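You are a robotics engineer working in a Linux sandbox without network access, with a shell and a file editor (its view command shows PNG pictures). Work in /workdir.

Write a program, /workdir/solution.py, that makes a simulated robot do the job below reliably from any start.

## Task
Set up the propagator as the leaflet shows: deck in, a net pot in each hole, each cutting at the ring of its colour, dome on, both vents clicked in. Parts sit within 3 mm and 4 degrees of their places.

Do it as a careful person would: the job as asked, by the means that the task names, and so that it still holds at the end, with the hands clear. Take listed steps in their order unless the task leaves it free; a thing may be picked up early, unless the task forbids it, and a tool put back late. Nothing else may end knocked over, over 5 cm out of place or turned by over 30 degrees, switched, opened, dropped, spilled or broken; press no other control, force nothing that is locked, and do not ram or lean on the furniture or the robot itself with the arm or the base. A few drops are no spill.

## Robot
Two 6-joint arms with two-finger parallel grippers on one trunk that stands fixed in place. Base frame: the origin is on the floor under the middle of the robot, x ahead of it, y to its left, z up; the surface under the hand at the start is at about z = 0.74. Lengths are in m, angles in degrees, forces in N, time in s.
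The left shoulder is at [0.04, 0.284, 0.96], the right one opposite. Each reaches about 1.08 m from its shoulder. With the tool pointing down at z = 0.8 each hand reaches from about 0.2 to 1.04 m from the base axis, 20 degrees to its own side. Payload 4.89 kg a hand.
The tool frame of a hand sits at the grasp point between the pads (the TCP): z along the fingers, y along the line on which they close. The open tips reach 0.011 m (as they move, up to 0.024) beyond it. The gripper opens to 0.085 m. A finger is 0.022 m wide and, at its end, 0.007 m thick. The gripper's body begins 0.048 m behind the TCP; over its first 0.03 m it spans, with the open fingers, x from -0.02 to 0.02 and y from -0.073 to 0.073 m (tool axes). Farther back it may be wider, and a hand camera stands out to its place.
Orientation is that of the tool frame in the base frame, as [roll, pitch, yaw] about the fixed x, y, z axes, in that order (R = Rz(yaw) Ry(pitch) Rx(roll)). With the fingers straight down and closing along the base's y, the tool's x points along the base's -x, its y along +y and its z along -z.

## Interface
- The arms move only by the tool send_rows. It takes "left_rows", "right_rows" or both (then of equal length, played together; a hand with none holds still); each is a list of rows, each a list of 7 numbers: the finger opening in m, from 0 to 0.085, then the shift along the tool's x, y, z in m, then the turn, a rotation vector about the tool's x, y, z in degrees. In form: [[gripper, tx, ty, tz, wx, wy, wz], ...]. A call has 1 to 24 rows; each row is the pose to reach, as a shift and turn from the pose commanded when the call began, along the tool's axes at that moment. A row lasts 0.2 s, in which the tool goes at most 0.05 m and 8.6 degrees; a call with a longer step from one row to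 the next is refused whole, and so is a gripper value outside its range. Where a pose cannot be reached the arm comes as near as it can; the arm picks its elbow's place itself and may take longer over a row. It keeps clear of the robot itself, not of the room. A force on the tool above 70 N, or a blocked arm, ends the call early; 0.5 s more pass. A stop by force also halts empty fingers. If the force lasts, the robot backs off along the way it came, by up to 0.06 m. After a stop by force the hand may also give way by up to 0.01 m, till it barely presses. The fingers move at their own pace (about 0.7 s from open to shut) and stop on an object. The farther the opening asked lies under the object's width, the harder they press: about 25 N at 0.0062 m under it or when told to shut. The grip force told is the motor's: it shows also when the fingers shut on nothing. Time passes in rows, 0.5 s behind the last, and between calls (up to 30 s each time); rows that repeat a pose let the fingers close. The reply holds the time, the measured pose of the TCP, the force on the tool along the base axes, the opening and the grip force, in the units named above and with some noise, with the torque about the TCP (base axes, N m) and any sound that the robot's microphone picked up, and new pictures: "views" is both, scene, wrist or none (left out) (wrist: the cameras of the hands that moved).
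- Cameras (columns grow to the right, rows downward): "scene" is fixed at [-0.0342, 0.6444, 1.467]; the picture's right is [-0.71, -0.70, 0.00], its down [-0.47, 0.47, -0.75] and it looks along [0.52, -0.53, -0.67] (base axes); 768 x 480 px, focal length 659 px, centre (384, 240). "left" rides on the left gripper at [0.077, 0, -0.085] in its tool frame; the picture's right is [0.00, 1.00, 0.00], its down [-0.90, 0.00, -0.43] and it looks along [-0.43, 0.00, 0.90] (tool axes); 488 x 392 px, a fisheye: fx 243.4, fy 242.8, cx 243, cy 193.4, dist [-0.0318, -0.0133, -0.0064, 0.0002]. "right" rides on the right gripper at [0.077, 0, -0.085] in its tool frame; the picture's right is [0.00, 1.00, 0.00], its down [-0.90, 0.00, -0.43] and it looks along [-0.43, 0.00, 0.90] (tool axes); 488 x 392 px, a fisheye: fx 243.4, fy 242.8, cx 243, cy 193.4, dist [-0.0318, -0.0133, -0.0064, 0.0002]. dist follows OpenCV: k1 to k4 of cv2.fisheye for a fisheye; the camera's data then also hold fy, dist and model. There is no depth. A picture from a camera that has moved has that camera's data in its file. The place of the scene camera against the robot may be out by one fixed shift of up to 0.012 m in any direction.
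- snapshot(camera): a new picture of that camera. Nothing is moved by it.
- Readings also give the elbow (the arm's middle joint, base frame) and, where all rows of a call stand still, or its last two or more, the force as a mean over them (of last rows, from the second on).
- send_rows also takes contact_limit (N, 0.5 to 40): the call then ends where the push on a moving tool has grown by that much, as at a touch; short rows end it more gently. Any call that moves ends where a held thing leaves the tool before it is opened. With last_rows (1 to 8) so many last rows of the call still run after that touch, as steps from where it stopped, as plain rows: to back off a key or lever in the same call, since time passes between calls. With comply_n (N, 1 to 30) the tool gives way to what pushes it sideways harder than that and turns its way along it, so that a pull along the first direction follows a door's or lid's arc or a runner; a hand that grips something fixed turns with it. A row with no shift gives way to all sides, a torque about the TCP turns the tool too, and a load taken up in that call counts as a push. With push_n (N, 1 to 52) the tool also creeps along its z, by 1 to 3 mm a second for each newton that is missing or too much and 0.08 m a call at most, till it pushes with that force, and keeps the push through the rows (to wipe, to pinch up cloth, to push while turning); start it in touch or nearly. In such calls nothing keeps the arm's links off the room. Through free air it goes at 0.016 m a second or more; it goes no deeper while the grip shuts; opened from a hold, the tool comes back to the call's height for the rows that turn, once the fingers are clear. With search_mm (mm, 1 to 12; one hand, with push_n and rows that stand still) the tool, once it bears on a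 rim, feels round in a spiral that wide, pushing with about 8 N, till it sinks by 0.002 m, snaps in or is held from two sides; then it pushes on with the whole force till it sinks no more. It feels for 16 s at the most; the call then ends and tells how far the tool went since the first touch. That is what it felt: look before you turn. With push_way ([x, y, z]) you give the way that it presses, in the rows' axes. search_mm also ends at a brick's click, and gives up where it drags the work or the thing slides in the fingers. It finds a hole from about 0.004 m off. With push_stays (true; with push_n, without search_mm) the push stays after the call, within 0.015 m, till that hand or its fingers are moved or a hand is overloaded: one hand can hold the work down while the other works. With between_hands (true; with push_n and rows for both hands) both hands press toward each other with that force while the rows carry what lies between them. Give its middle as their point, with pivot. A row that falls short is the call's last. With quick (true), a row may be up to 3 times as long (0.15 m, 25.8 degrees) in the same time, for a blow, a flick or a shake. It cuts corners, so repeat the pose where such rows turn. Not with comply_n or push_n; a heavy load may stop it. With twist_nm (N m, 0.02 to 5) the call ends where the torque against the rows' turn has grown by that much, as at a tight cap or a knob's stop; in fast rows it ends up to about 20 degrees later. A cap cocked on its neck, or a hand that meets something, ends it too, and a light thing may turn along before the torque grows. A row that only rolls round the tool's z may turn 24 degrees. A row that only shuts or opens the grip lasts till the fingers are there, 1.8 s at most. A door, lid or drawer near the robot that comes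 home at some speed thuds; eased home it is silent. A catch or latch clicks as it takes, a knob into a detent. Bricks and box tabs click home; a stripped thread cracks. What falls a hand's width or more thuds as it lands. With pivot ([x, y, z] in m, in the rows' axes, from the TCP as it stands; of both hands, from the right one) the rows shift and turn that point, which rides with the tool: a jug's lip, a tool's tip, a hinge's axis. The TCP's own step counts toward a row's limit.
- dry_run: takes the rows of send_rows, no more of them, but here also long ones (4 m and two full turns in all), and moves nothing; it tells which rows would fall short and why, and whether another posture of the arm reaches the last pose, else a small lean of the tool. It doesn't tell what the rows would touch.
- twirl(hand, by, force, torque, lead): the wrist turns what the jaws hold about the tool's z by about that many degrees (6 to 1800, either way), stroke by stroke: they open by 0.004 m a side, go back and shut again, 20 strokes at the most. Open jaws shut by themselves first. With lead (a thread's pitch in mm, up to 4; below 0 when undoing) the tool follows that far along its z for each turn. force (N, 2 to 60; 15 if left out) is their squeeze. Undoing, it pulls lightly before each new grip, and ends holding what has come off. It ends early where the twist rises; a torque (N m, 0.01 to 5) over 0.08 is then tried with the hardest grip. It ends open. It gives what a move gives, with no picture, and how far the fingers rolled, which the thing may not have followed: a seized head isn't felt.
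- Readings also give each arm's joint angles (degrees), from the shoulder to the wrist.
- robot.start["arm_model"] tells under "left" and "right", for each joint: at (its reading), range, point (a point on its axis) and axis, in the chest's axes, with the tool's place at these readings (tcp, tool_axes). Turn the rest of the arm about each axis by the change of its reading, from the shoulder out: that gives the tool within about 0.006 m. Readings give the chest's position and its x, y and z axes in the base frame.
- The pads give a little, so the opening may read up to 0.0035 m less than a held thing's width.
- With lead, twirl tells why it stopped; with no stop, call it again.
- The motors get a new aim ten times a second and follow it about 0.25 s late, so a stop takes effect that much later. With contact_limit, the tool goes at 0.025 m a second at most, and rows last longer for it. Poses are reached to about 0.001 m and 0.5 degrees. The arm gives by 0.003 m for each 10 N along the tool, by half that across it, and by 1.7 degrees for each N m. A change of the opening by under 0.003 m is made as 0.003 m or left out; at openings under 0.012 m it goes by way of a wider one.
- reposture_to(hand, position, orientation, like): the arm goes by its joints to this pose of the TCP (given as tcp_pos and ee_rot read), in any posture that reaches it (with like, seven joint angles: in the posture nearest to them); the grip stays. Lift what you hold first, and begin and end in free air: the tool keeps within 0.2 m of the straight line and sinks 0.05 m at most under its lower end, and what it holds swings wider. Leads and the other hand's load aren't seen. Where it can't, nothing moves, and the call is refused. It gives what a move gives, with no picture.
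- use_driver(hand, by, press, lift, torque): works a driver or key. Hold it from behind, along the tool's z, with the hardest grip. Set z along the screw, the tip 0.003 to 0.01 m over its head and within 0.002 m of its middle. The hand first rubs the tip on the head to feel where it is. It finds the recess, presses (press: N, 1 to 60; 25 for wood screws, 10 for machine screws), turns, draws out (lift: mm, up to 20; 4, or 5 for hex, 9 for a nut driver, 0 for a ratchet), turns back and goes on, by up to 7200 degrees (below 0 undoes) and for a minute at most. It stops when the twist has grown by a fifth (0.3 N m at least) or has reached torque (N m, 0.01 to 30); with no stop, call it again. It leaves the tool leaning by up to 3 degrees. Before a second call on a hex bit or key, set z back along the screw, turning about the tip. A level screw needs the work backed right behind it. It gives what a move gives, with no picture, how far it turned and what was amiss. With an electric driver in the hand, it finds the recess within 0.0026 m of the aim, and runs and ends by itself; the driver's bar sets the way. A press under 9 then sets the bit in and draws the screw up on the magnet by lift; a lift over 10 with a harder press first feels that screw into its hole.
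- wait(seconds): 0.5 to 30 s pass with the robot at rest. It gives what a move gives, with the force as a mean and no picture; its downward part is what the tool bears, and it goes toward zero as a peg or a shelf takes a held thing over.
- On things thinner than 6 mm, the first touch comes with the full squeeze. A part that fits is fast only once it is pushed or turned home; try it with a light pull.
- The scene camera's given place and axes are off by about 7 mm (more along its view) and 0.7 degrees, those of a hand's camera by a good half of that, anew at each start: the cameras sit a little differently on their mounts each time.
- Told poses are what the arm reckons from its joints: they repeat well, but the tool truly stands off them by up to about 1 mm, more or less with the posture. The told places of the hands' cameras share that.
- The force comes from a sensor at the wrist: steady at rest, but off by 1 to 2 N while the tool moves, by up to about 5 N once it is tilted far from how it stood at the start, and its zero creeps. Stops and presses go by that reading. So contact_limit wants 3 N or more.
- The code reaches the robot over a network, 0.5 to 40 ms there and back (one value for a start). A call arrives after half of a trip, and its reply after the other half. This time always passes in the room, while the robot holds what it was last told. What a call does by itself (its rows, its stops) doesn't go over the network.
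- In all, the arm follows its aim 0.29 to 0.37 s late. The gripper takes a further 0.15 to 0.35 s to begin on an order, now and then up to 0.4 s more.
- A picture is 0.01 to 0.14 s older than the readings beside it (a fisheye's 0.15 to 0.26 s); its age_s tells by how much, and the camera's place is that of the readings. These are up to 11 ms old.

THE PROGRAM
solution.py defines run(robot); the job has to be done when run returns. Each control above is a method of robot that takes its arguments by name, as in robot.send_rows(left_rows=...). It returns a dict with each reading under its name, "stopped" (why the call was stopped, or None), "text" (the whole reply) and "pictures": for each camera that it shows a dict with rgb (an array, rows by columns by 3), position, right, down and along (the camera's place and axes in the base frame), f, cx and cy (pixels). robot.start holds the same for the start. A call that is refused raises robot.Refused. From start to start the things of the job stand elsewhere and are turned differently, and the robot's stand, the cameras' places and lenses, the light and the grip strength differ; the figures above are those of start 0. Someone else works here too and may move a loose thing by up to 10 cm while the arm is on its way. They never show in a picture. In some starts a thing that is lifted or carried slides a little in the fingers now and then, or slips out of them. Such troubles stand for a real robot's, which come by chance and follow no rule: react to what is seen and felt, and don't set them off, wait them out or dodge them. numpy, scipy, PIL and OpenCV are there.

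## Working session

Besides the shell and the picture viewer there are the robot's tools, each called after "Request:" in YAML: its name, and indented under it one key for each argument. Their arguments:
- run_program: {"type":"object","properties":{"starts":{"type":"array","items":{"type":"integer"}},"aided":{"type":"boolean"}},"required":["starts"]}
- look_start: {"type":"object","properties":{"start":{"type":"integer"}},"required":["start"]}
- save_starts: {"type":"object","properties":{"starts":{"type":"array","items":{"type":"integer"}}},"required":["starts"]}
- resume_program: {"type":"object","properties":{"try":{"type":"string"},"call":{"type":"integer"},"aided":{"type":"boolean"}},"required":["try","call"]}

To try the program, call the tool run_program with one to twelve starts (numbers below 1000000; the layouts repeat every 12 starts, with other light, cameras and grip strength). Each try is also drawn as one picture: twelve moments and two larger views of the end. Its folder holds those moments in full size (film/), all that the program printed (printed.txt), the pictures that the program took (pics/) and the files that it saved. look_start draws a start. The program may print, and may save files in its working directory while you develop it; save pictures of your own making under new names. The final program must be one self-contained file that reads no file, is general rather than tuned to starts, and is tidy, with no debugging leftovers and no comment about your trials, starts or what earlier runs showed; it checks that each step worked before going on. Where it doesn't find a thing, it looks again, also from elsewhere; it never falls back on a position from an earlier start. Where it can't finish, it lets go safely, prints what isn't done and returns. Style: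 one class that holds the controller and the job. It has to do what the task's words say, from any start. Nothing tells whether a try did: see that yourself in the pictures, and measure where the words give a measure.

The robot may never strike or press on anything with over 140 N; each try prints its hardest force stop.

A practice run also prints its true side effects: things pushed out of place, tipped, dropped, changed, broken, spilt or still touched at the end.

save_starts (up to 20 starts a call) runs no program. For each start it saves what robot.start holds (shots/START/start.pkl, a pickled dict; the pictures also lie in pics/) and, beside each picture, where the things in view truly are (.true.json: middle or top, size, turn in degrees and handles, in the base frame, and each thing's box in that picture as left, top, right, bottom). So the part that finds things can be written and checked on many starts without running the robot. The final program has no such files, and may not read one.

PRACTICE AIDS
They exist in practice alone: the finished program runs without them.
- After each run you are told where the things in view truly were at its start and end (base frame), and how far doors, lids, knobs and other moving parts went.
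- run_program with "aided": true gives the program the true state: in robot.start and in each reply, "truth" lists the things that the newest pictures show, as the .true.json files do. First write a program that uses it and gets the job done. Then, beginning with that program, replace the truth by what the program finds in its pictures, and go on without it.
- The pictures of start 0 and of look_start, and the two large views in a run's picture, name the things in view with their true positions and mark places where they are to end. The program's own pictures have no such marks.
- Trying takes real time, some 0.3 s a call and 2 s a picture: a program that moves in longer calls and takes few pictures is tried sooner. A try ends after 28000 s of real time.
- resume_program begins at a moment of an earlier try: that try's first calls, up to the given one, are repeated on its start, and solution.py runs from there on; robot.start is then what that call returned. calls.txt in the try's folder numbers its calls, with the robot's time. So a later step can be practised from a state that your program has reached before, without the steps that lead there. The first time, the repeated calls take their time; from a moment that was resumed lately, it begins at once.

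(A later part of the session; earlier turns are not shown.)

View /workdir/runs/002_start6/pics/000_scene.png

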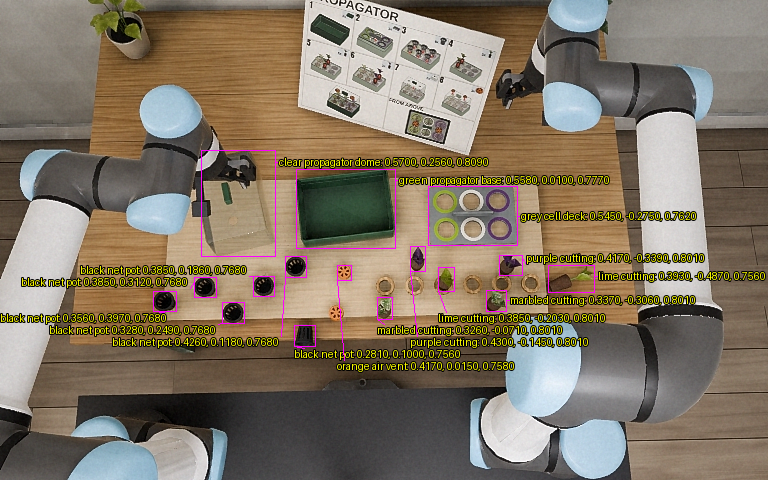

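```bash
cd /workdir; python3 -c "
from PIL import Image
im=Image.open('shots/6/pics/000_scene.png').crop((285,0,520,165)).resize((235*6,165*6),Image.LANCZOS); im.save('pics/leaf.png')
"
```

```text
(no output)
```

View /workdir/pics/leaf.png

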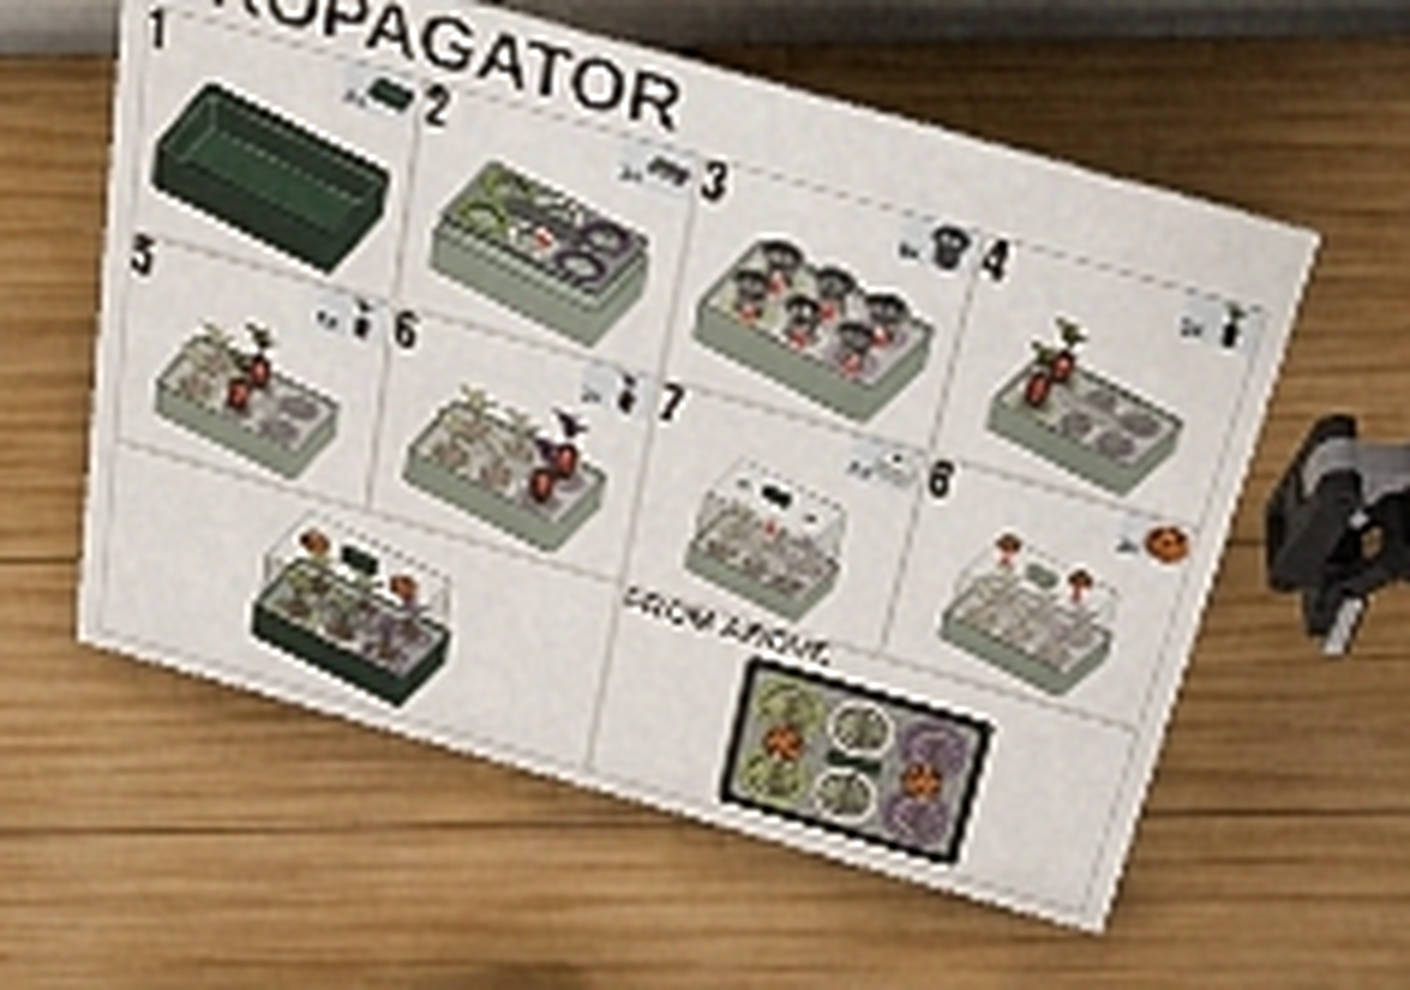

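```bash
mkdir -p /workdir/dev; cd /workdir; cat > dev/xlib.py <<'E'
import numpy as np, pickle, cv2
from scipy.spatial.transform import Rotation as Rot
DOWN=np.diag([-1.,1.,-1.])
def Rz(a): return Rot.from_euler('z',a,degrees=True).as_matrix()
def Ry(a): return Rot.from_euler('y',a,degrees=True).as_matrix()
def Rx(a): return Rot.from_euler('x',a,degrees=True).as_matrix()
def ori(yaw=0,tilt=0): return Rz(yaw)@DOWN@Ry(tilt)
class X:
    def __init__(s,robot):
        s.r=robot; s.last=robot.start; s.cmd={}; s.g={}; s.n=0; s.log=[]
        for h in('left','right'):
            s.cmd[h]=s.pose(h); s.g[h]=min(0.085,s.last[h+'_gripper_width'])
    def pose(s,h,d=None):
        d=d or s.last
        return np.array(d[h+'_tcp_pos'],float),Rot.from_euler('xyz',d[h+'_ee_rot'],degrees=True).as_matrix()
    def move(s,h,p=None,R=None,g=None,step=0.045,rstep=8,hold=0,**kw):
        p0,R0=s.cmd[h]; p=p0 if p is None else np.array(p,float); R=R0 if R is None else R
        if g is not None: s.g[h]=g
        rv=Rot.from_matrix(R0.T@R).as_rotvec()
        n=max(1,int(np.ceil(max(np.linalg.norm(p-p0)/step,np.degrees(np.linalg.norm(rv))/rstep))))
        poses=[(p0+(p-p0)*i/n,R0@Rot.from_rotvec(rv*i/n).as_matrix()) for i in range(1,n+1)]
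        poses+= [poses[-1]]*hold
        while poses:
            ch,poses=poses[:20],poses[20:]
            p0,R0=s.cmd[h]
            rows=[[s.g[h],*(R0.T@(a-p0)),*np.degrees(Rot.from_matrix(R0.T@B).as_rotvec())] for a,B in ch]
            rows=[[float(v) for v in r] for r in rows]
            s.last=s.r.send_rows(**{h+'_rows':rows},**kw)
            s.cmd[h]=ch[-1]
            if s.last['stopped']:
                print('STOPPED',s.last['stopped']); s.cmd[h]=s.pose(h); break
        pm,Rm=s.pose(h)
        print(h,'t',s.last['time_s'],'at',pm,'err',np.round((pm-p)*1000,1),np.round(np.degrees(Rot.from_matrix(R.T@Rm).as_rotvec()),2),'F',s.last[h+'_wrist_force'],'w',s.last[h+'_gripper_width'],s.last[h+'_finger_force'])
        return s.last
    def snap(s,c,name=''):
        d=s.r.snapshot(camera=c); s.n+=1
        s.log.append(dict(name=name,cam=c,pic=d['pictures'][c],reply={k:v for k,v in d.items() if k!='pictures'},last={k:v for k,v in s.last.items() if k!='pictures'}))
        print('snap',s.n,name,c)
        return d
    def look(s,h,target,dist,yaw=0,tilt=0,name=''):
        R=ori(yaw,tilt); along=R@np.array([-0.43,0,0.903]); c=np.array(target)-along*dist
        p=c-R@np.array([0.077,0,-0.085])
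        s.move(h,p,R,hold=1); return s.snap(h,name)
    def save(s): pickle.dump(s.log,open('log.pkl','wb'))
E
cat > dev/e1.py <<'E'
def run(robot):
    x=X(robot)
    print(robot.start.get('truth'))
    x.move('left',[0.5,0.4,1.1])
    x.move('right',[0.5,-0.2,1.05])
    d=x.look('right',[0.595,-0.225,0.755],0.22,0,25,'deck')
    print(d['text']); print(d.keys())
    x.look('right',[0.595,-0.225,0.755],0.17,0,10,'deck')
    x.look('right',[0.59,0.04,0.78],0.22,0,25,'base')
    x.look('right',[0.59,0.04,0.78],0.2,0,-10,'base')
    x.move('right',[0.5,-0.1,1.0],ori(0,0))
    x.look('right',[0.42,-0.1,0.78],0.25,0,20,'cuts')
    x.look('right',[0.42,-0.3,0.78],0.25,0,20,'cuts')
    x.move('right',[0.5,-0.3,1.05],ori(0,0))
    x.look('left',[0.595,0.305,0.85],0.2,0,25,'dome')
    x.look('left',[0.595,0.305,0.85],0.17,0,-10,'dome')
    x.look('left',[0.43,0.27,0.77],0.2,0,20,'pots')
    x.look('left',[0.435,0.07,0.77],0.17,0,0,'pots')
    x.move('left',[0.5,0.4,1.0],ori(0,0))
    x.look('left',[0.507,0.5,0.758],0.15,0,15,'lying')
    x.move('left',[0.7,0.1,1.15],ori(0,0))
    x.look('left',[0.85,0.0,0.87],0.28,0,-20,'leaflet')
    x.save()
E
cat dev/xlib.py dev/e1.py > solution.py; python3 -c "
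exec(open('/workdir/dev/xlib.py').read())
print(ori(0,25)@np.array([-0.43,0,0.903]), ori(0,25)[:,2])"
```

```text
[ 0.00808806  0.         -1.00012178] [-0.42261826  0.         -0.90630779]
```

Request:
run_program:
  starts: [0]
  aided: true

```text
start 0: the program ran to its end; ended at 34 s after 30 calls; force stops 0; side effects: none; picture: runs/003_start0/film.png
truly, at the start (base frame, m): green propagator base middle [0.59, 0.04, 0.777], turned -90.0 degrees; grey cell deck middle [0.595, -0.225, 0.762], turned -90.0 degrees; black net pot middle [0.507, 0.5, 0.758], turned -10.0 degrees; lime cutting middle [0.47, -0.146, 0.801], turned 83.0 degrees; black net pot middle [0.372, 0.397, 0.768], turned 83.0 degrees; lime cutting middle [0.404, -0.374, 0.801], turned -53.0 degrees; black net pot middle [0.435, 0.299, 0.768], turned -90.0 degrees; marbled cutting middle [0.374, -0.035, 0.801], turned -93.0 degrees; black net pot middle [0.479, 0.241, 0.768], turned -88.0 degrees; marbled cutting middle [0.398, -0.219, 0.801], turned 133.0 degrees; black net pot middle [0.384, 0.18, 0.768], turned 91.0 degrees; purple cutting middle [0.435, -0.089, 0.801], turned 0.0 degrees; black net pot middle [0.435, 0.11, 0.768], turned -90.0 degrees; purple cutting middle [0.381, -0.288, 0.801], turned -73.0 degrees; clear propagator dome middle [0.595, 0.305, 0.809], turned -90.0 degrees; orange air vent middle [0.46, 0.042, 0.758], turned -90.0 degrees
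truly, at the end (base frame, m): green propagator base middle [0.59, 0.04, 0.777], turned -90.0 degrees; grey cell deck middle [0.595, -0.225, 0.762], turned -90.0 degrees; black net pot middle [0.507, 0.5, 0.758], turned -10.0 degrees; lime cutting middle [0.47, -0.146, 0.801], turned 82.0 degrees; black net pot middle [0.372, 0.397, 0.768], turned 83.0 degrees; lime cutting middle [0.404, -0.374, 0.801], turned -53.0 degrees; black net pot middle [0.435, 0.299, 0.768], turned -90.0 degrees; marbled cutting middle [0.374, -0.035, 0.801], turned -93.0 degrees; black net pot middle [0.479, 0.241, 0.768], turned -88.0 degrees; marbled cutting middle [0.398, -0.219, 0.801], turned 133.0 degrees; black net pot middle [0.384, 0.18, 0.768], turned 91.0 degrees; purple cutting middle [0.435, -0.089, 0.801], turned 0.0 degrees; black net pot middle [0.435, 0.11, 0.768], turned -90.0 degrees; purple cutting middle [0.381, -0.288, 0.801], turned -74.0 degrees; clear propagator dome middle [0.601, 0.285, 0.809], turned -90.0 degrees; orange air vent middle [0.46, 0.042, 0.758], turned -90.0 degrees
: [0.196, 0.136, 0.12], 'yaw': -90.0, 'tilt': 0, 'foot_top_z': [0.749, 0.869]}, {'name': 'orange air vent', 'centre': [0.46, 0.042, 0.758], 'size': [0.032, 0.032, 0.019], 'yaw': -90.0, 'tilt': 0, 'foot_top_z': [0.749, 0.768]}]
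left t 1.7 at [0.4995 0.4003 1.1008] err [-0.5  0.3  0.8] [0.1 0.  0. ] F [-0.1, -0.2, -0.1] w 0.0851 0.1
right t 2.7 at [ 0.4997 -0.1996  1.0496] err [-0.3  0.4 -0.4] [-0.2 -0.1 -0. ] F [0.4, 1.0, 0.4] w 0.0851 0.0
right t 4.8 at [ 0.6269 -0.225   0.8652] err [-0.2  0.  -0.2] [ 0.08 -0.1  -0.18] F [-0.3, -1.7, 0.1] w 0.0851 0.0
snap 1 deck right
taken
dict_keys(['stopped', 'text', 'taken', 'truth', 'pictures'])
right t 6.0 at [ 0.6106 -0.2245  0.8217] err [-0.1  0.5 -0.1] [-0.13 -0.    0.2 ] F [0.1, -0.8, 0.3] w 0.0851 0.1
snap 2 deck right
right t 8.3 at [0.6215 0.0399 0.8905] err [-0.6 -0.1  0.1] [ 0.17 -0.1   0.27] F [0.2, -2.1, 0.2] w 0.0851 0.1
snap 3 base right
right t 10.2 at [0.5642 0.04   0.8725] err [-0.3  0.  -0.1] [0.02 0.   0.1 ] F [0.6, 1.2, 0.3] w 0.0851 0.0
snap 4 base right
right t 11.9 at [ 0.4997 -0.0996  1.0002] err [-0.3  0.4  0.2] [-0.4 -0.2 -0.1] F [0.8, 0.6, -0.1] w 0.0851 0.1
right t 13.3 at [ 0.4389 -0.0999  0.9231] err [-0.6  0.1  0.4] [-0.13 -0.2  -0.19] F [0.4, -1.1, 0.4] w 0.0851 0.0
snap 5 cuts right
right t 15.2 at [ 0.4392 -0.3001  0.9224] err [-0.3 -0.1 -0.3] [-0.23 -0.2  -0.19] F [0.1, -0.8, 0.3] w 0.0851 0.0
snap 6 cuts right
right t 16.7 at [ 0.4995 -0.2999  1.0502] err [-0.5  0.1  0.2] [-0.   0.  -0.2] F [0.0, 0.1, -0.5] w 0.0851 0.0
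left t 18.9 at [0.6273 0.305  0.9404] err [ 0.1  0.  -0. ] [-0.1 -0.2 -0. ] F [-0.1, -0.6, -0.4] w 0.0851 0.0
snap 7 dome left
left t 20.8 at [0.5866 0.3057 0.9184] err [-0.3  0.7  0.3] [-0.   0.3 -0. ] F [0.7, 0.5, 0.9] w 0.0851 0.0
snap 8 dome left
left t 22.4 at [0.454  0.2701 0.8638] err [-0.2  0.1  0.9] [-0.1  0.   0. ] F [0.2, -0.7, 0.1] w 0.0851 0.0
snap 9 pots left
left t 24.3 at [0.4383 0.0698 0.8382] err [-0.6 -0.2 -0.3] [0.1 0.1 0.1] F [-0.4, 0.5, 0.6] w 0.0851 0.1
snap 10 pots left
left t 26.8 at [0.4999 0.4004 1.0003] err [-0.1  0.4  0.3] [0.3 0.1 0.1] F [-0.4, 0.2, 1.1] w 0.0851 0.1
left t 28.6 at [0.5319 0.5006 0.8037] err [-0.2  0.6  0.2] [0.17 0.   0.1 ] F [-0.1, -0.7, -0.1] w 0.0851 0.0
snap 11 lying left
left t 31.9 at [0.6997 0.1001 1.1502] err [-0.3  0.1  0.2] [0.  0.  0.1] F [-0.3, -0.3, 0.2] w 0.0851 0.1
left t 33.6 at [7.514e-01 3.000e-04 1.013e+00] err [-0.4  0.3  0.1] [ 0.07  0.2  -0.09] F [-0.4, 0.9, 1.0] w 0.0851 0.0
snap 12 leaflet left
```

```bash
cd /workdir; ls runs/003_start0 runs/003_start0/pics; cat runs/003_start0/calls.txt | head -20; cat > dev/mont.py <<'E'
import sys,glob
from PIL import Image,ImageDraw
def mont(files,out,cols=3,scale=1.0,crop=None):
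    ims=[Image.open(f).convert('RGB') for f in files]
    if crop: ims=[i.crop(crop) for i in ims]
    ims=[i.resize((int(i.width*scale),int(i.height*scale)),Image.BICUBIC) for i in ims]
    W=max(i.width for i in ims);H=max(i.height for i in ims)
    m=Image.new('RGB',(W*cols,H*((len(ims)+cols-1)//cols)))
    for j,i in enumerate(ims):
        ImageDraw.Draw(i).text((3,3),files[j].split('/')[-1],fill=(255,255,0))
        m.paste(i,((j%cols)*W,(j//cols)*H))
    m.save(out)
if __name__=='__main__':
    mont(sys.argv[4:],sys.argv[1],int(sys.argv[2]),float(sys.argv[3]))
E
F=$(ls runs/003_start0/pics/*.png | grep -v 000_); python3 dev/mont.py pics/a.png 2 1.6 $(echo $F | cut -d' ' -f1-6); python3 dev/mont.py pics/b.png 2 1.6 $(echo $F | cut -d' ' -f7-12)
```

```text
runs/003_start0:
calls.txt
film
film.png
log.pkl
pics
printed.txt
solution.py

runs/003_start0/pics:
000_left.json
000_left.png
000_right.json
000_right.png
000_scene.json
000_scene.png
004_right.json
004_right.png
007_right.json
007_right.png
009_right.json
009_right.png
011_right.json
011_right.png
015_right.json
015_right.png
017_right.json
017_right.png
021_left.json
021_left.png
023_left.json
023_left.png
025_left.json
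025_left.png
028_left.json
028_left.png
031_left.json
031_left.png
035_left.json
035_left.png
1 1.7 s send_rows
2 2.7 s send_rows
3 4.8 s send_rows
4 4.8 s snapshot
5 6.0 s send_rows
6 6.1 s snapshot
7 8.3 s send_rows
8 8.3 s snapshot
9 10.2 s send_rows
10 10.2 s snapshot
11 11.9 s send_rows
12 13.3 s send_rows
13 13.4 s snapshot
14 15.2 s send_rows
15 15.2 s snapshot
16 16.7 s send_rows
17 18.9 s send_rows
18 18.9 s snapshot
19 20.8 s send_rows
20 20.8 s snapshot
```

View /workdir/pics/a.png

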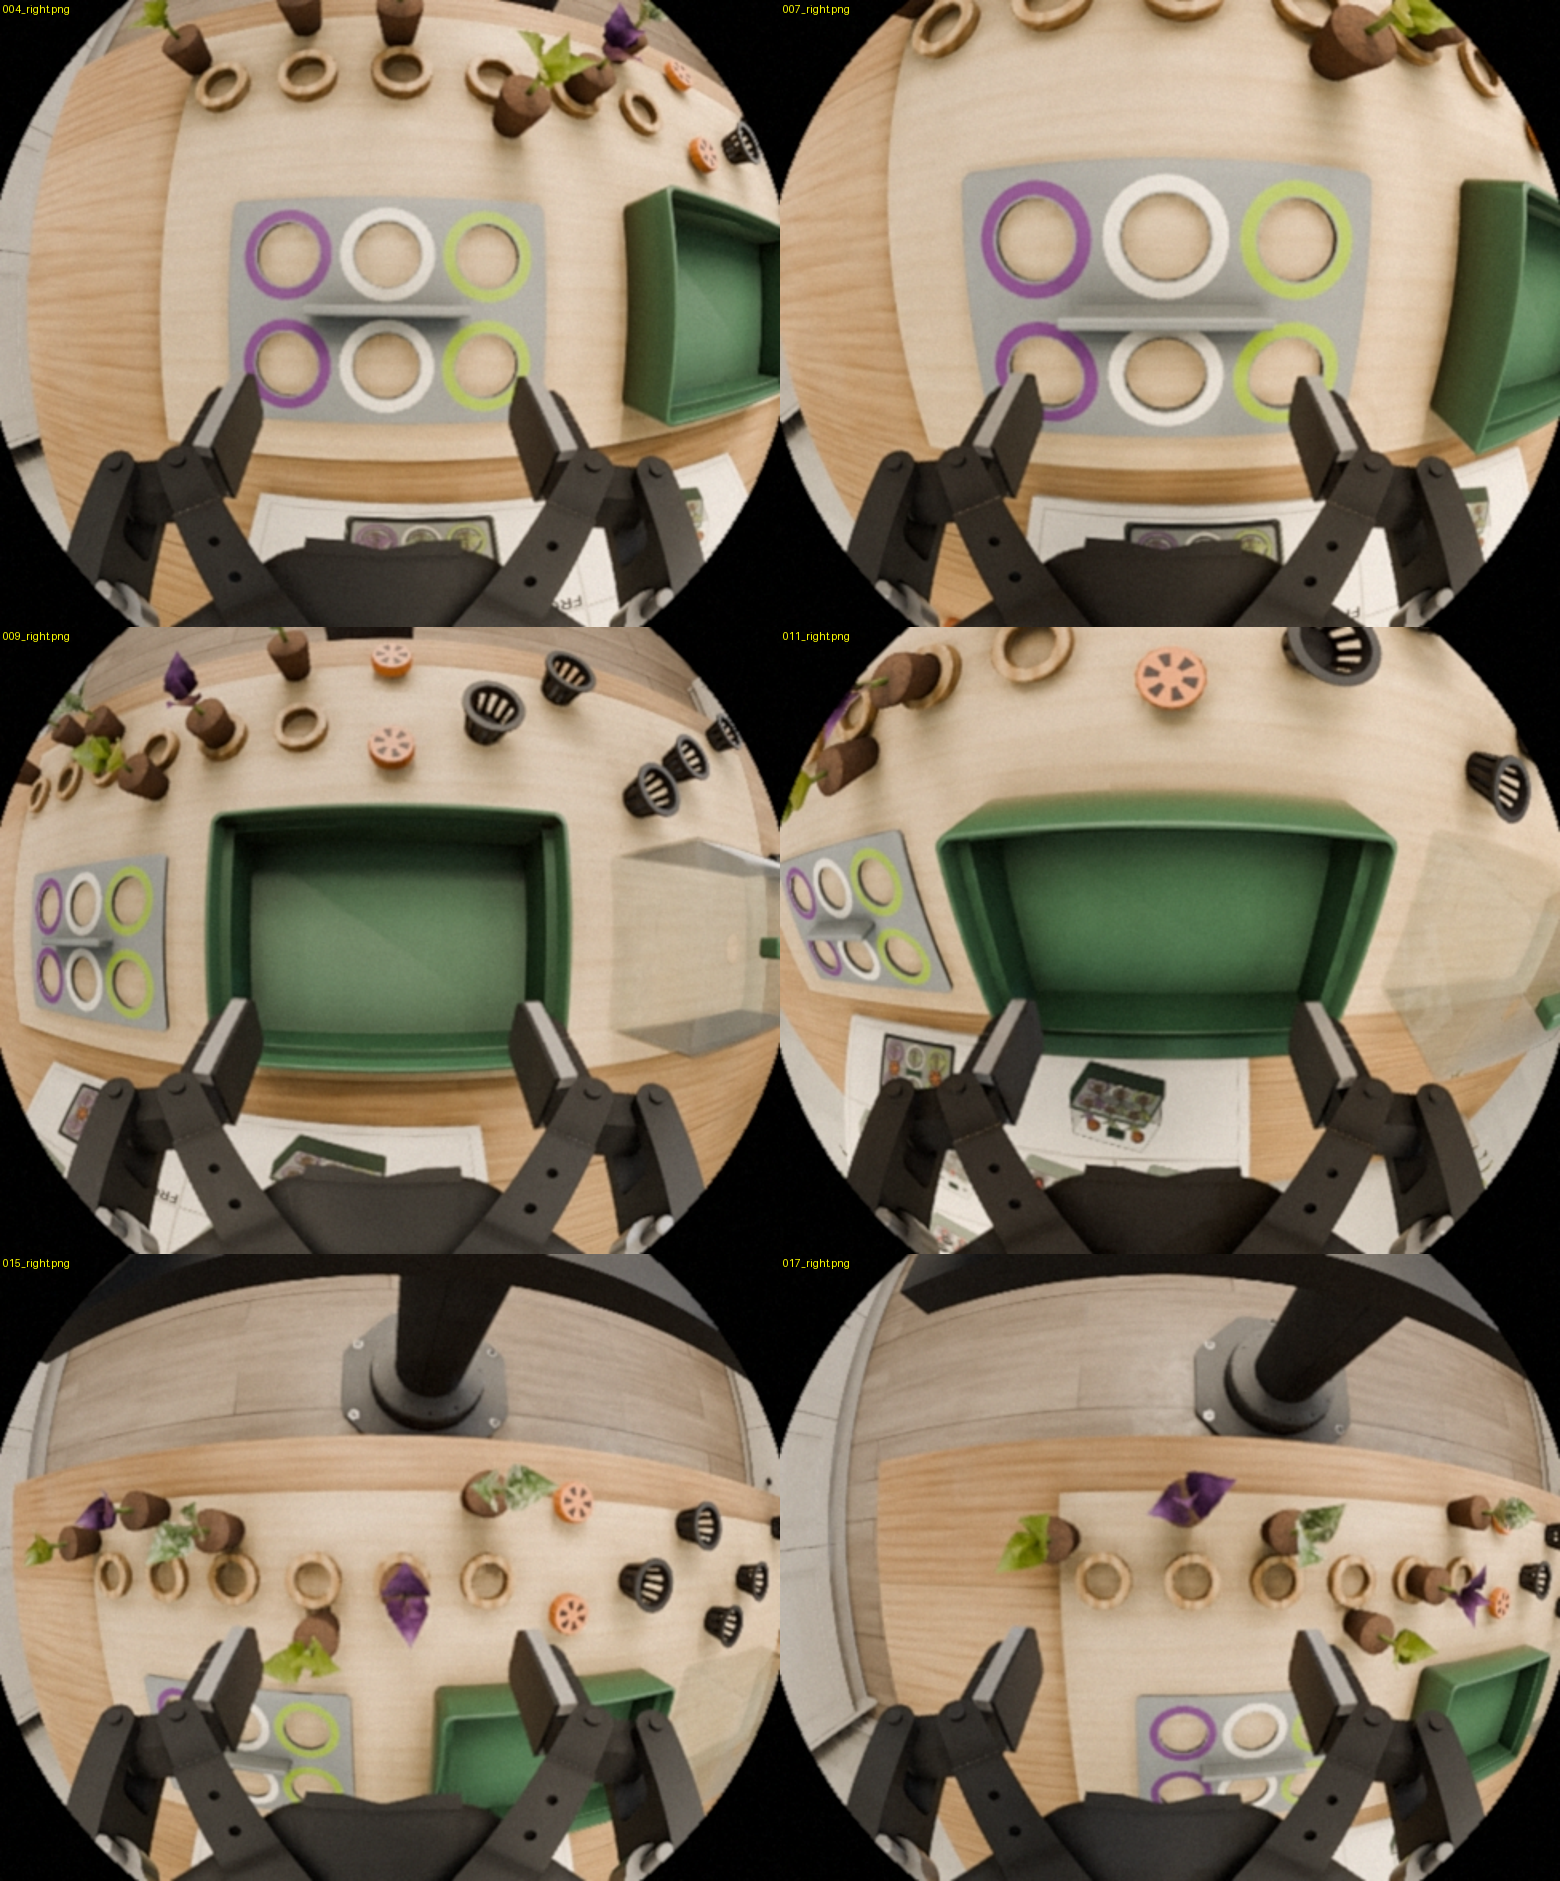

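View /workdir/pics/b.png

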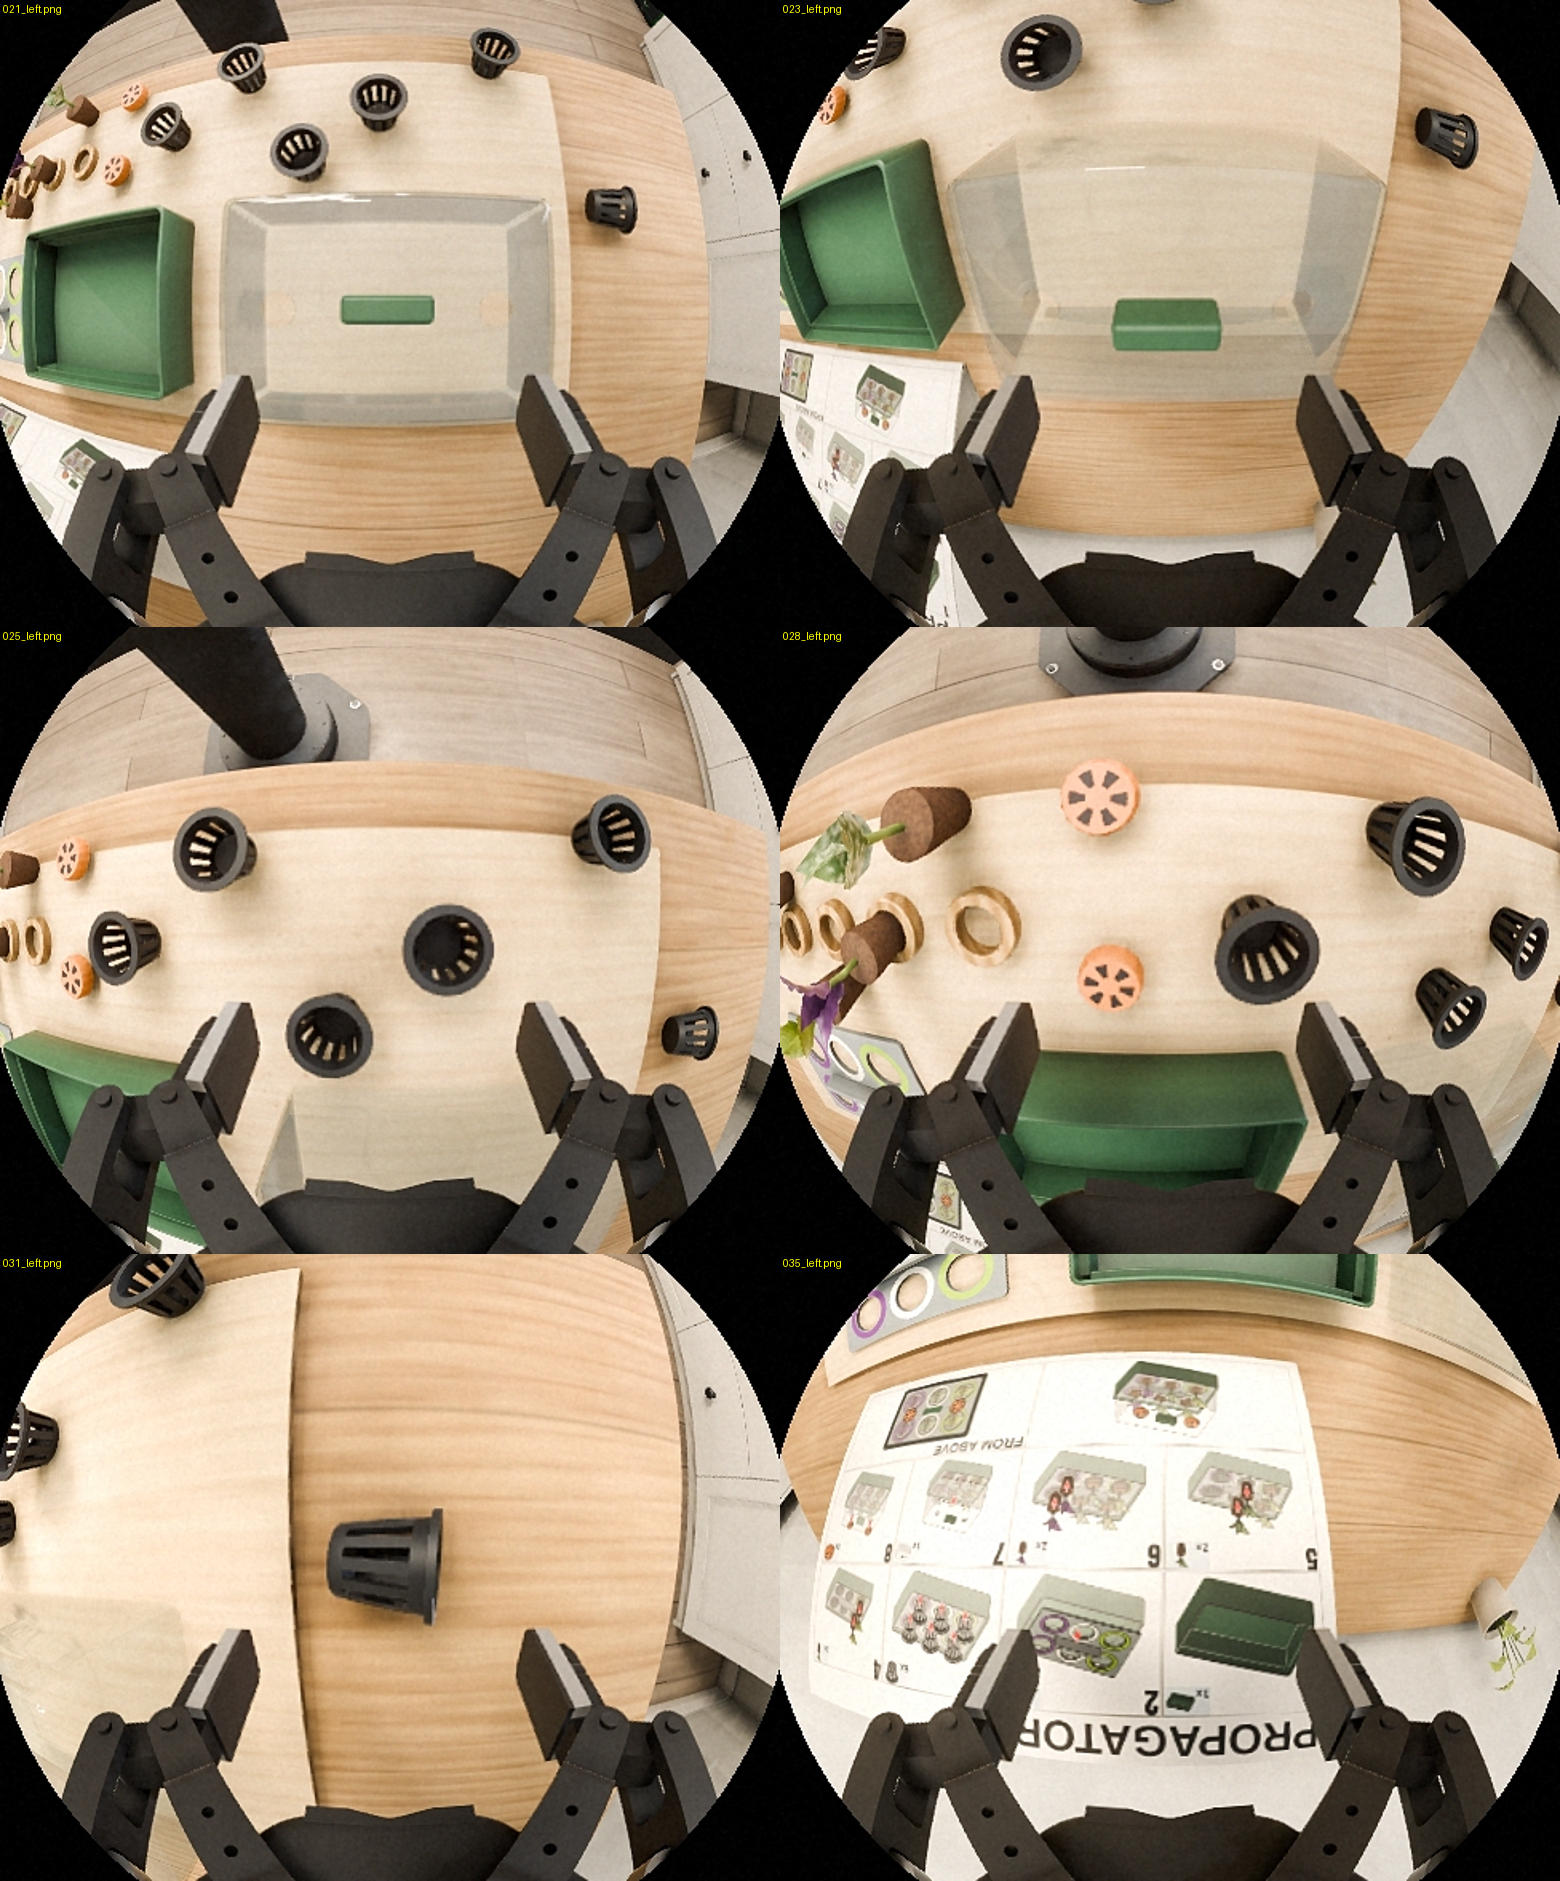

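```bash
cd /workdir; cat > dev/e2.py <<'E'
def run(robot):
    x=X(robot)
    def look(h,t,d,yaw,tilt,name):
        R=ori(yaw,tilt); along=R@np.array([-0.43,0,0.903]); c=np.array(t)-along*d
        p=c-R@np.array([0.077,0,-0.085])
        x.move(h,p,R,hold=2); x.snap(h,name)
    x.move('left',[0.5,0.45,1.1])
    D=[0.595,-0.225,0.755]
    for yaw,tilt,d in [(0,25,.24),(0,0,.24),(-60,15,.24),(-120,10,.24),(-150,30,.24),(60,15,.24),(120,10,.24),(0,40,.26),(0,20,.35)]:
        look('right',D,d,yaw,tilt,'deck')
    B=[0.59,0.04,0.79]
    for yaw,tilt,d in [(0,25,.22),(0,0,.22),(-90,0,.22),(-90,25,.22),(90,0,.24)]:
        look('right',B,d,yaw,tilt,'base')
    x.move('right',[0.5,-0.35,1.05],ori(0,0))
    for yaw,tilt,d in [(0,25,.22),(0,0,.24),(-90,0,.24),(90,0,.24),(140,20,.24)]:
        look('left',B,d,yaw,tilt,'base')
    for yaw,tilt,d in [(90,25,.2),(90,0,.2),(0,0,.2),(0,25,.18),(-90,0,.2)]:
        look('left',[0.595,0.305,0.85],d,yaw,tilt,'dome')
    x.save()
E
cat dev/xlib.py dev/e2.py > solution.py
```

```text
(no output)
```

Request:
run_program:
  starts: [0]
  aided: true

```text
start 0: the program ran to its end; ended at 70 s after 53 calls; force stops 0; side effects: none; picture: runs/004_start0/film.png
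truly, at the start (base frame, m): green propagator base middle [0.59, 0.04, 0.777], turned -90.0 degrees; grey cell deck middle [0.595, -0.225, 0.762], turned -90.0 degrees; black net pot middle [0.507, 0.5, 0.758], turned -10.0 degrees; lime cutting middle [0.47, -0.146, 0.801], turned 83.0 degrees; black net pot middle [0.372, 0.397, 0.768], turned 83.0 degrees; lime cutting middle [0.404, -0.374, 0.801], turned -53.0 degrees; black net pot middle [0.435, 0.299, 0.768], turned -90.0 degrees; marbled cutting middle [0.374, -0.035, 0.801], turned -93.0 degrees; black net pot middle [0.479, 0.241, 0.768], turned -88.0 degrees; marbled cutting middle [0.398, -0.219, 0.801], turned 133.0 degrees; black net pot middle [0.384, 0.18, 0.768], turned 91.0 degrees; purple cutting middle [0.435, -0.089, 0.801], turned 0.0 degrees; black net pot middle [0.435, 0.11, 0.768], turned -90.0 degrees; purple cutting middle [0.381, -0.288, 0.801], turned -73.0 degrees; clear propagator dome middle [0.595, 0.305, 0.809], turned -90.0 degrees; orange air vent middle [0.46, 0.042, 0.758], turned -90.0 degrees
truly, at the end (base frame, m): green propagator base middle [0.59, 0.04, 0.777], turned -90.0 degrees; grey cell deck middle [0.595, -0.225, 0.762], turned -90.0 degrees; black net pot middle [0.507, 0.5, 0.758], turned -10.0 degrees; lime cutting middle [0.47, -0.146, 0.801], turned 83.0 degrees; black net pot middle [0.372, 0.397, 0.768], turned 83.0 degrees; lime cutting middle [0.404, -0.374, 0.801], turned -53.0 degrees; black net pot middle [0.435, 0.299, 0.768], turned -90.0 degrees; marbled cutting middle [0.374, -0.035, 0.801], turned -93.0 degrees; black net pot middle [0.479, 0.241, 0.768], turned -88.0 degrees; marbled cutting middle [0.398, -0.219, 0.801], turned 133.0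 degrees; black net pot middle [0.384, 0.18, 0.768], turned 91.0 degrees; purple cutting middle [0.435, -0.089, 0.801], turned 0.0 degrees; black net pot middle [0.435, 0.11, 0.768], turned -90.0 degrees; purple cutting middle [0.381, -0.288, 0.801], turned -73.0 degrees; clear propagator dome middle [0.595, 0.305, 0.809], turned -90.0 degrees; orange air vent middle [0.46, 0.042, 0.758], turned -90.0 degrees
407  0.8854] err [-23.3 -13.2  -3.9] [  26.96   17.04 -124.66] F [0.6, 1.9, -0.3] w 0.0851 0.1
snap 7 deck right
right t 20.6 at [ 0.553  -0.2173  0.8843] err [-111.6    7.7   -7.8] [-106.79   -9.93  131.19] F [0.6, 3.7, 0.9] w 0.0851 0.0
snap 8 deck right
right t 21.4 at [ 0.5678 -0.2131  0.9098] err [-37.2  11.9 -87.5] [-75.72  -8.05 149.78] F [0.5, 2.6, 0.3] w 0.0851 0.1
snap 9 deck right
right t 23.9 at [ 0.6272 -0.4819  0.844 ] err [   5.1 -521.9  -56.4] [-88.21  -7.81 142.63] F [0.4, 3.1, 1.2] w 0.0851 0.1
snap 10 base right
right t 25.8 at [ 0.6735 -0.4705  0.8576] err [ 101.1 -510.5  -46.1] [-19.97  -8.05 166.61] F [0.0, 1.3, 0.3] w 0.0851 0.1
snap 11 base right
right t 27.3 at [ 0.6694 -0.4778  0.857 ] err [  79.4 -535.4  -46.7] [-13.17  10.05 103.11] F [0.3, 1.9, 0.5] w 0.0851 0.0
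snap 12 base right
right t 29.2 at [ 0.624  -0.4666  0.8415] err [  34.  -474.5  -58.9] [-55.74   9.94  87.82] F [0.2, 3.2, 1.8] w 0.0851 0.0
snap 13 base right
right t 35.5 at [ 0.6242 -0.4665  0.864 ] err [  34.2 -480.3  -57.7] [ 13.22  -9.97 103.02] F [0.3, 1.8, 0.0] w 0.0851 0.1
snap 14 base right
right t 39.4 at [ 0.2726 -0.288   0.8972] err [-227.4   62.  -152.8] [-10.01 -13.48 103.02] F [0.4, 1.6, 0.6] w 0.0851 0.0
left t 42.7 at [0.6216 0.04   0.9   ] err [-0.5  0.  -0.4] [-0.26 -0.1  -0.09] F [-0.4, -0.6, -0.3] w 0.0851 0.1
snap 15 base left
left t 44.6 at [0.5635 0.0406 0.9221] err [-0.3  0.6  0.4] [ 0.2  0.1 -0.1] F [0.6, -0.3, 0.1] w 0.0851 0.1
snap 16 base left
left t 48.1 at [0.5898 0.0667 0.9216] err [-0.2  0.5 -0.1] [ 0.1  0.1 -0.1] F [0.0, -0.3, 0.3] w 0.0851 0.2
snap 17 base left
left t 54.4 at [0.5895 0.0142 0.9216] err [-0.5  0.4 -0.1] [-0.2  0.1  0. ] F [0.4, 0.5, 0.0] w 0.0851 0.1
snap 18 base left
left t 56.9 at [0.574  0.053  0.9222] err [-0.3 -0.1 -0.5] [ 0.03  0.1  -0.09] F [0.4, -0.2, 0.1] w 0.0851 0.0
snap 19 base left
left t 59.4 at [0.5941 0.3381 0.9405] err [-0.9  0.9  0.1] [-0.04 -0.1   0.09] F [0.9, -0.7, 0.3] w 0.0851 0.1
snap 20 dome left
left t 61.2 at [0.5946 0.2956 0.946 ] err [-0.4 -0.4  0.4] [ 0.3  0.1 -0. ] F [0.2, 0.6, 0.4] w 0.0851 0.2
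snap 21 dome left
left t 64.7 at [0.5857 0.3053 0.9457] err [-0.3  0.3  0.1] [ 0.1 -0.2  0. ] F [0.8, -0.4, 0.3] w 0.0851 0.0
snap 22 dome left
left t 66.6 at [0.6266 0.3056 0.9207] err [-0.8  0.6  0.3] [0.06 0.   0.09] F [0.3, -0.7, -0.6] w 0.0851 0.1
snap 23 dome left
left t 70.1 at [0.594  0.3138 0.9458] err [-1.  -0.2  0.2] [-0.2  0.2  0.1] F [-0.2, -0.4, -0.1] w 0.0851 0.0
snap 24 dome left
```

```bash
cd /workdir; grep -v "^\[{" runs/004_start0/printed.txt | sed -n 1,16p | cut -c1-200; cat > dev/e2.py <<'E'
def run(robot):
    x=X(robot)
    def look(h,t,d,yaw,tilt,name):
        R=ori(yaw,tilt); along=R@np.array([-0.43,0,0.903]); c=np.array(t)-along*d
        p=c-R@np.array([0.077,0,-0.085])
        x.move(h,p,R,hold=2); x.snap(h,name)
    x.move('left',[0.5,0.45,1.1])
    D=[0.595,-0.225,0.755]
    for yaw,tilt,d in [(0,25,.24),(-60,15,.24),(-120,10,.24),(0,0,.24),(60,15,.24),(120,10,.24),(140,30,.24),(0,40,.26),(0,20,.35)]:
        look('right',D,d,yaw,tilt,'deck')
    B=[0.59,0.04,0.79]
    for yaw,tilt,d in [(0,25,.22),(-90,0,.22),(-90,25,.22),(0,0,.22),(90,0,.24)]:
        look('right',B,d,yaw,tilt,'base')
    x.move('right',[0.5,-0.35,1.05],ori(0,0))
    print(x.last['text'])
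    for yaw,tilt,d in [(0,25,.22),(-90,0,.24),(0,0,.24),(90,0,.24),(140,20,.24)]:
        look('left',B,d,yaw,tilt,'base')
    for yaw,tilt,d in [(90,25,.2),(90,0,.2),(0,0,.2),(0,25,.18),(-90,0,.2)]:
        look('left',[0.595,0.305,0.85],d,yaw,tilt,'dome')
    x.save()
    d=robot.dry_run(right_rows=[[0.085,0,0,0,0,0,170],[0.085,-1.0,0,0,0,0,170]]); print(d)
E
cat dev/xlib.py dev/e2.py > solution.py
```

```text
left t 1.9 at [0.4994 0.45   1.1002] err [-0.6  0.   0.2] [0.1 0.  0. ] F [0.1, 0.2, 0.5] w 0.0851 0.1
right t 3.9 at [ 0.627  -0.2245  0.885 ] err [ 0.1  0.5 -0.5] [-0.12  0.   -0.18] F [0.5, -1.7, 0.6] w 0.0851 0.0
snap 1 deck right
right t 5.8 at [ 0.5687 -0.2245  0.887 ] err [-0.1  0.5  0.3] [-0.  -0.1 -0.1] F [0.4, 0.4, 0.3] w 0.0851 0.1
snap 2 deck right
right t 8.5 at [ 0.5994 -0.2326  0.8892] err [0.  0.  0.2] [-0.1  0.1  0. ] F [0.8, -0.6, -0.8] w 0.0851 0.1
snap 3 deck right
right t 11.2 at [ 0.5966 -0.2223  0.8892] err [ 0.1  0.2 -0.1] [-0.1  0.2  0. ] F [0.7, 0.4, -0.2] w 0.0851 0.2
snap 4 deck right
right t 13.2 at [ 0.5574 -0.2465  0.8825] err [-0.2  0.1  0.3] [-0.25  0.2   0.09] F [1.0, 2.6, 0.2] w 0.0851 0.1
snap 5 deck right
right t 15.6 at [ 0.5637 -0.2442  0.8826] err [-35.7 -26.8  -6.4] [  49.59    4.28 -118.76] F [0.2, 2.8, 0.2] w 0.0851 0.1
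snap 6 deck right
right t 18.3 at [ 0.5732 -0.2407  0.8854] err [-23.3 -13.2  -3.9] [  26.96   17.04 -124.66] F [0.6, 1.9, -0.3] w 0.0851 0.1
snap 7 deck right
right t 20.6 at [ 0.553  -0.2173  0.8843] err [-111.6    7.7   -7.8] [-106.79   -9.93  131.19] F [0.6, 3.7, 0.9] w 0.0851 0.0
```

Request:
run_program:
  starts: [0]

```text
start 0: the program ran to its end; ended at 75 s after 51 calls; force stops 0; side effects: none; picture: runs/005_start0/film.png
truly, at the start (base frame, m): green propagator base middle [0.59, 0.04, 0.777], turned -90.0 degrees; grey cell deck middle [0.595, -0.225, 0.762], turned -90.0 degrees; black net pot middle [0.507, 0.5, 0.758], turned -10.0 degrees; lime cutting middle [0.47, -0.146, 0.801], turned 83.0 degrees; black net pot middle [0.372, 0.397, 0.768], turned 83.0 degrees; lime cutting middle [0.404, -0.374, 0.801], turned -53.0 degrees; black net pot middle [0.435, 0.299, 0.768], turned -90.0 degrees; marbled cutting middle [0.374, -0.035, 0.801], turned -93.0 degrees; black net pot middle [0.479, 0.241, 0.768], turned -88.0 degrees; marbled cutting middle [0.398, -0.219, 0.801], turned 133.0 degrees; black net pot middle [0.384, 0.18, 0.768], turned 91.0 degrees; purple cutting middle [0.435, -0.089, 0.801], turned 0.0 degrees; black net pot middle [0.435, 0.11, 0.768], turned -90.0 degrees; purple cutting middle [0.381, -0.288, 0.801], turned -73.0 degrees; clear propagator dome middle [0.595, 0.305, 0.809], turned -90.0 degrees; orange air vent middle [0.46, 0.042, 0.758], turned -90.0 degrees
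truly, at the end (base frame, m): green propagator base middle [0.59, 0.04, 0.777], turned -90.0 degrees; grey cell deck middle [0.595, -0.225, 0.762], turned -90.0 degrees; black net pot middle [0.507, 0.5, 0.758], turned -10.0 degrees; lime cutting middle [0.47, -0.146, 0.801], turned 83.0 degrees; black net pot middle [0.372, 0.397, 0.768], turned 83.0 degrees; lime cutting middle [0.404, -0.374, 0.801], turned -53.0 degrees; black net pot middle [0.435, 0.299, 0.768], turned -90.0 degrees; marbled cutting middle [0.374, -0.035, 0.801], turned -93.0 degrees; black net pot middle [0.479, 0.241, 0.768], turned -88.0 degrees; marbled cutting middle [0.398, -0.219, 0.801], turned 133.0 degrees; black net pot middle [0.384, 0.18, 0.768], turned 91.0 degrees; purple cutting middle [0.435, -0.089, 0.801], turned 0.0 degrees; black net pot middle [0.435, 0.11, 0.768], turned -90.0 degrees; purple cutting middle [0.381, -0.288, 0.801], turned -73.0 degrees; clear propagator dome middle [0.595, 0.305, 0.809], turned -90.0 degrees; orange air vent middle [0.46, 0.042, 0.758], turned -90.0 degrees
07] err [-1.1 -0.3  0.7] [-0.3 -0.   0.1] F [0.5, 0.8, -0.1] w 0.0851 0.1
time_s: 45.1
left_tcp_pos: [0.4996, 0.45, 1.1003]
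left_ee_rot: [179.9, 0.1, -180.0]
left_wrist_force: [0.1, -0.1, 0.0]
left_torque: [0.0, 0.01, -0.01]
left_gripper_width: 0.0851
left_finger_force: 0.1
left_joint angles: [-21.6, -9.6, 0.0, 105.0, 95.5, 90.0, -21.6]
left_elbow: [-0.0032, 0.3872, 1.3791]
right_tcp_pos: [0.4989, -0.3503, 1.0507]
right_ee_rot: [179.7, 0.0, 179.9]
right_wrist_force: [0.5, 0.8, -0.1]
right_torque: [-0.12, 0.07, 0.01]
right_gripper_width: 0.0851
right_finger_force: 0.1
right_joint angles: [-8.7, -7.9, 0.0, 110.9, 102.9, 89.7, -8.6]
right_elbow: [0.003, -0.4039, 1.381]
right joints allow a turn about the tool's z of: [180.0, -160.0]
chest position: [0.0001, -0.0, 0.96]
chest axes: [[1.0, -0.0001, 0.0], [0.0001, 1.0, 0.0], [0.0, 0.0, 1.0]]
left t 48.3 at [0.6218 0.0402 0.9005] err [-0.3  0.2  0.1] [-0.16  0.2  -0.09] F [0.5, -0.3, 0.0] w 0.0851 0.1
snap 15 base left
left t 51.8 at [0.5901 0.0665 0.9218] err [0.1 0.3 0.1] [-0.  -0.1 -0.2] F [0.3, 0.0, 0.0] w 0.0851 0.1
snap 16 base left
left t 55.3 at [0.5638 0.0402 0.9215] err [ 0.   0.2 -0.2] [-0.1 -0.2  0.1] F [1.1, 0.4, 0.9] w 0.0851 0.2
snap 17 base left
left t 58.8 at [0.5895 0.0139 0.9215] err [-0.5  0.1 -0.2] [-0.  -0.1 -0. ] F [0.0, 0.2, 0.1] w 0.0851 0.0
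snap 18 base left
left t 61.3 at [0.5736 0.0539 0.9228] err [-0.7  0.8  0.1] [ 0.03 -0.1  -0.09] F [0.6, -0.1, 0.7] w 0.0851 0.1
snap 19 base left
left t 63.8 at [0.5947 0.3373 0.9409] err [-0.3  0.1  0.5] [ 0.1 -0.  -0. ] F [1.2, 0.0, 0.4] w 0.0851 0.1
snap 20 dome left
left t 65.6 at [0.5948 0.296  0.946 ] err [-0.2  0.   0.4] [ 0.3 -0.1 -0.1] F [0.3, 0.2, 0.6] w 0.0851 0.1
snap 21 dome left
left t 69.1 at [0.5859 0.3053 0.9454] err [-0.1  0.3 -0.2] [ 0.1  0.1 -0.1] F [0.2, -0.1, -0.1] w 0.0851 0.0
snap 22 dome left
left t 71.0 at [0.627  0.3054 0.9202] err [-0.4  0.4 -0.2] [-0.06  0.2  -0.09] F [-0.2, -0.8, 0.0] w 0.0851 0.1
snap 23 dome left
left t 74.5 at [0.5946 0.3146 0.946 ] err [-0.4  0.6  0.4] [ 0.1 -0.1  0.1] F [0.4, 0.1, 0.7] w 0.0851 0.0
snap 24 dome left
{'stopped': None, 'text': 'right hand would fall short: row 2 (row 2: joint 3 at its end (1 is at the shoulder); short by 0.585 m and 0.0 degrees; no clear posture reaches the last pose from here)', 'right hand would fall short': 'row 2 (row 2: joint 3 at its end (1 is at the shoulder); short by 0.585 m and 0.0 degrees; no clear posture reaches the last pose from here)', 'pictures': {}}
```

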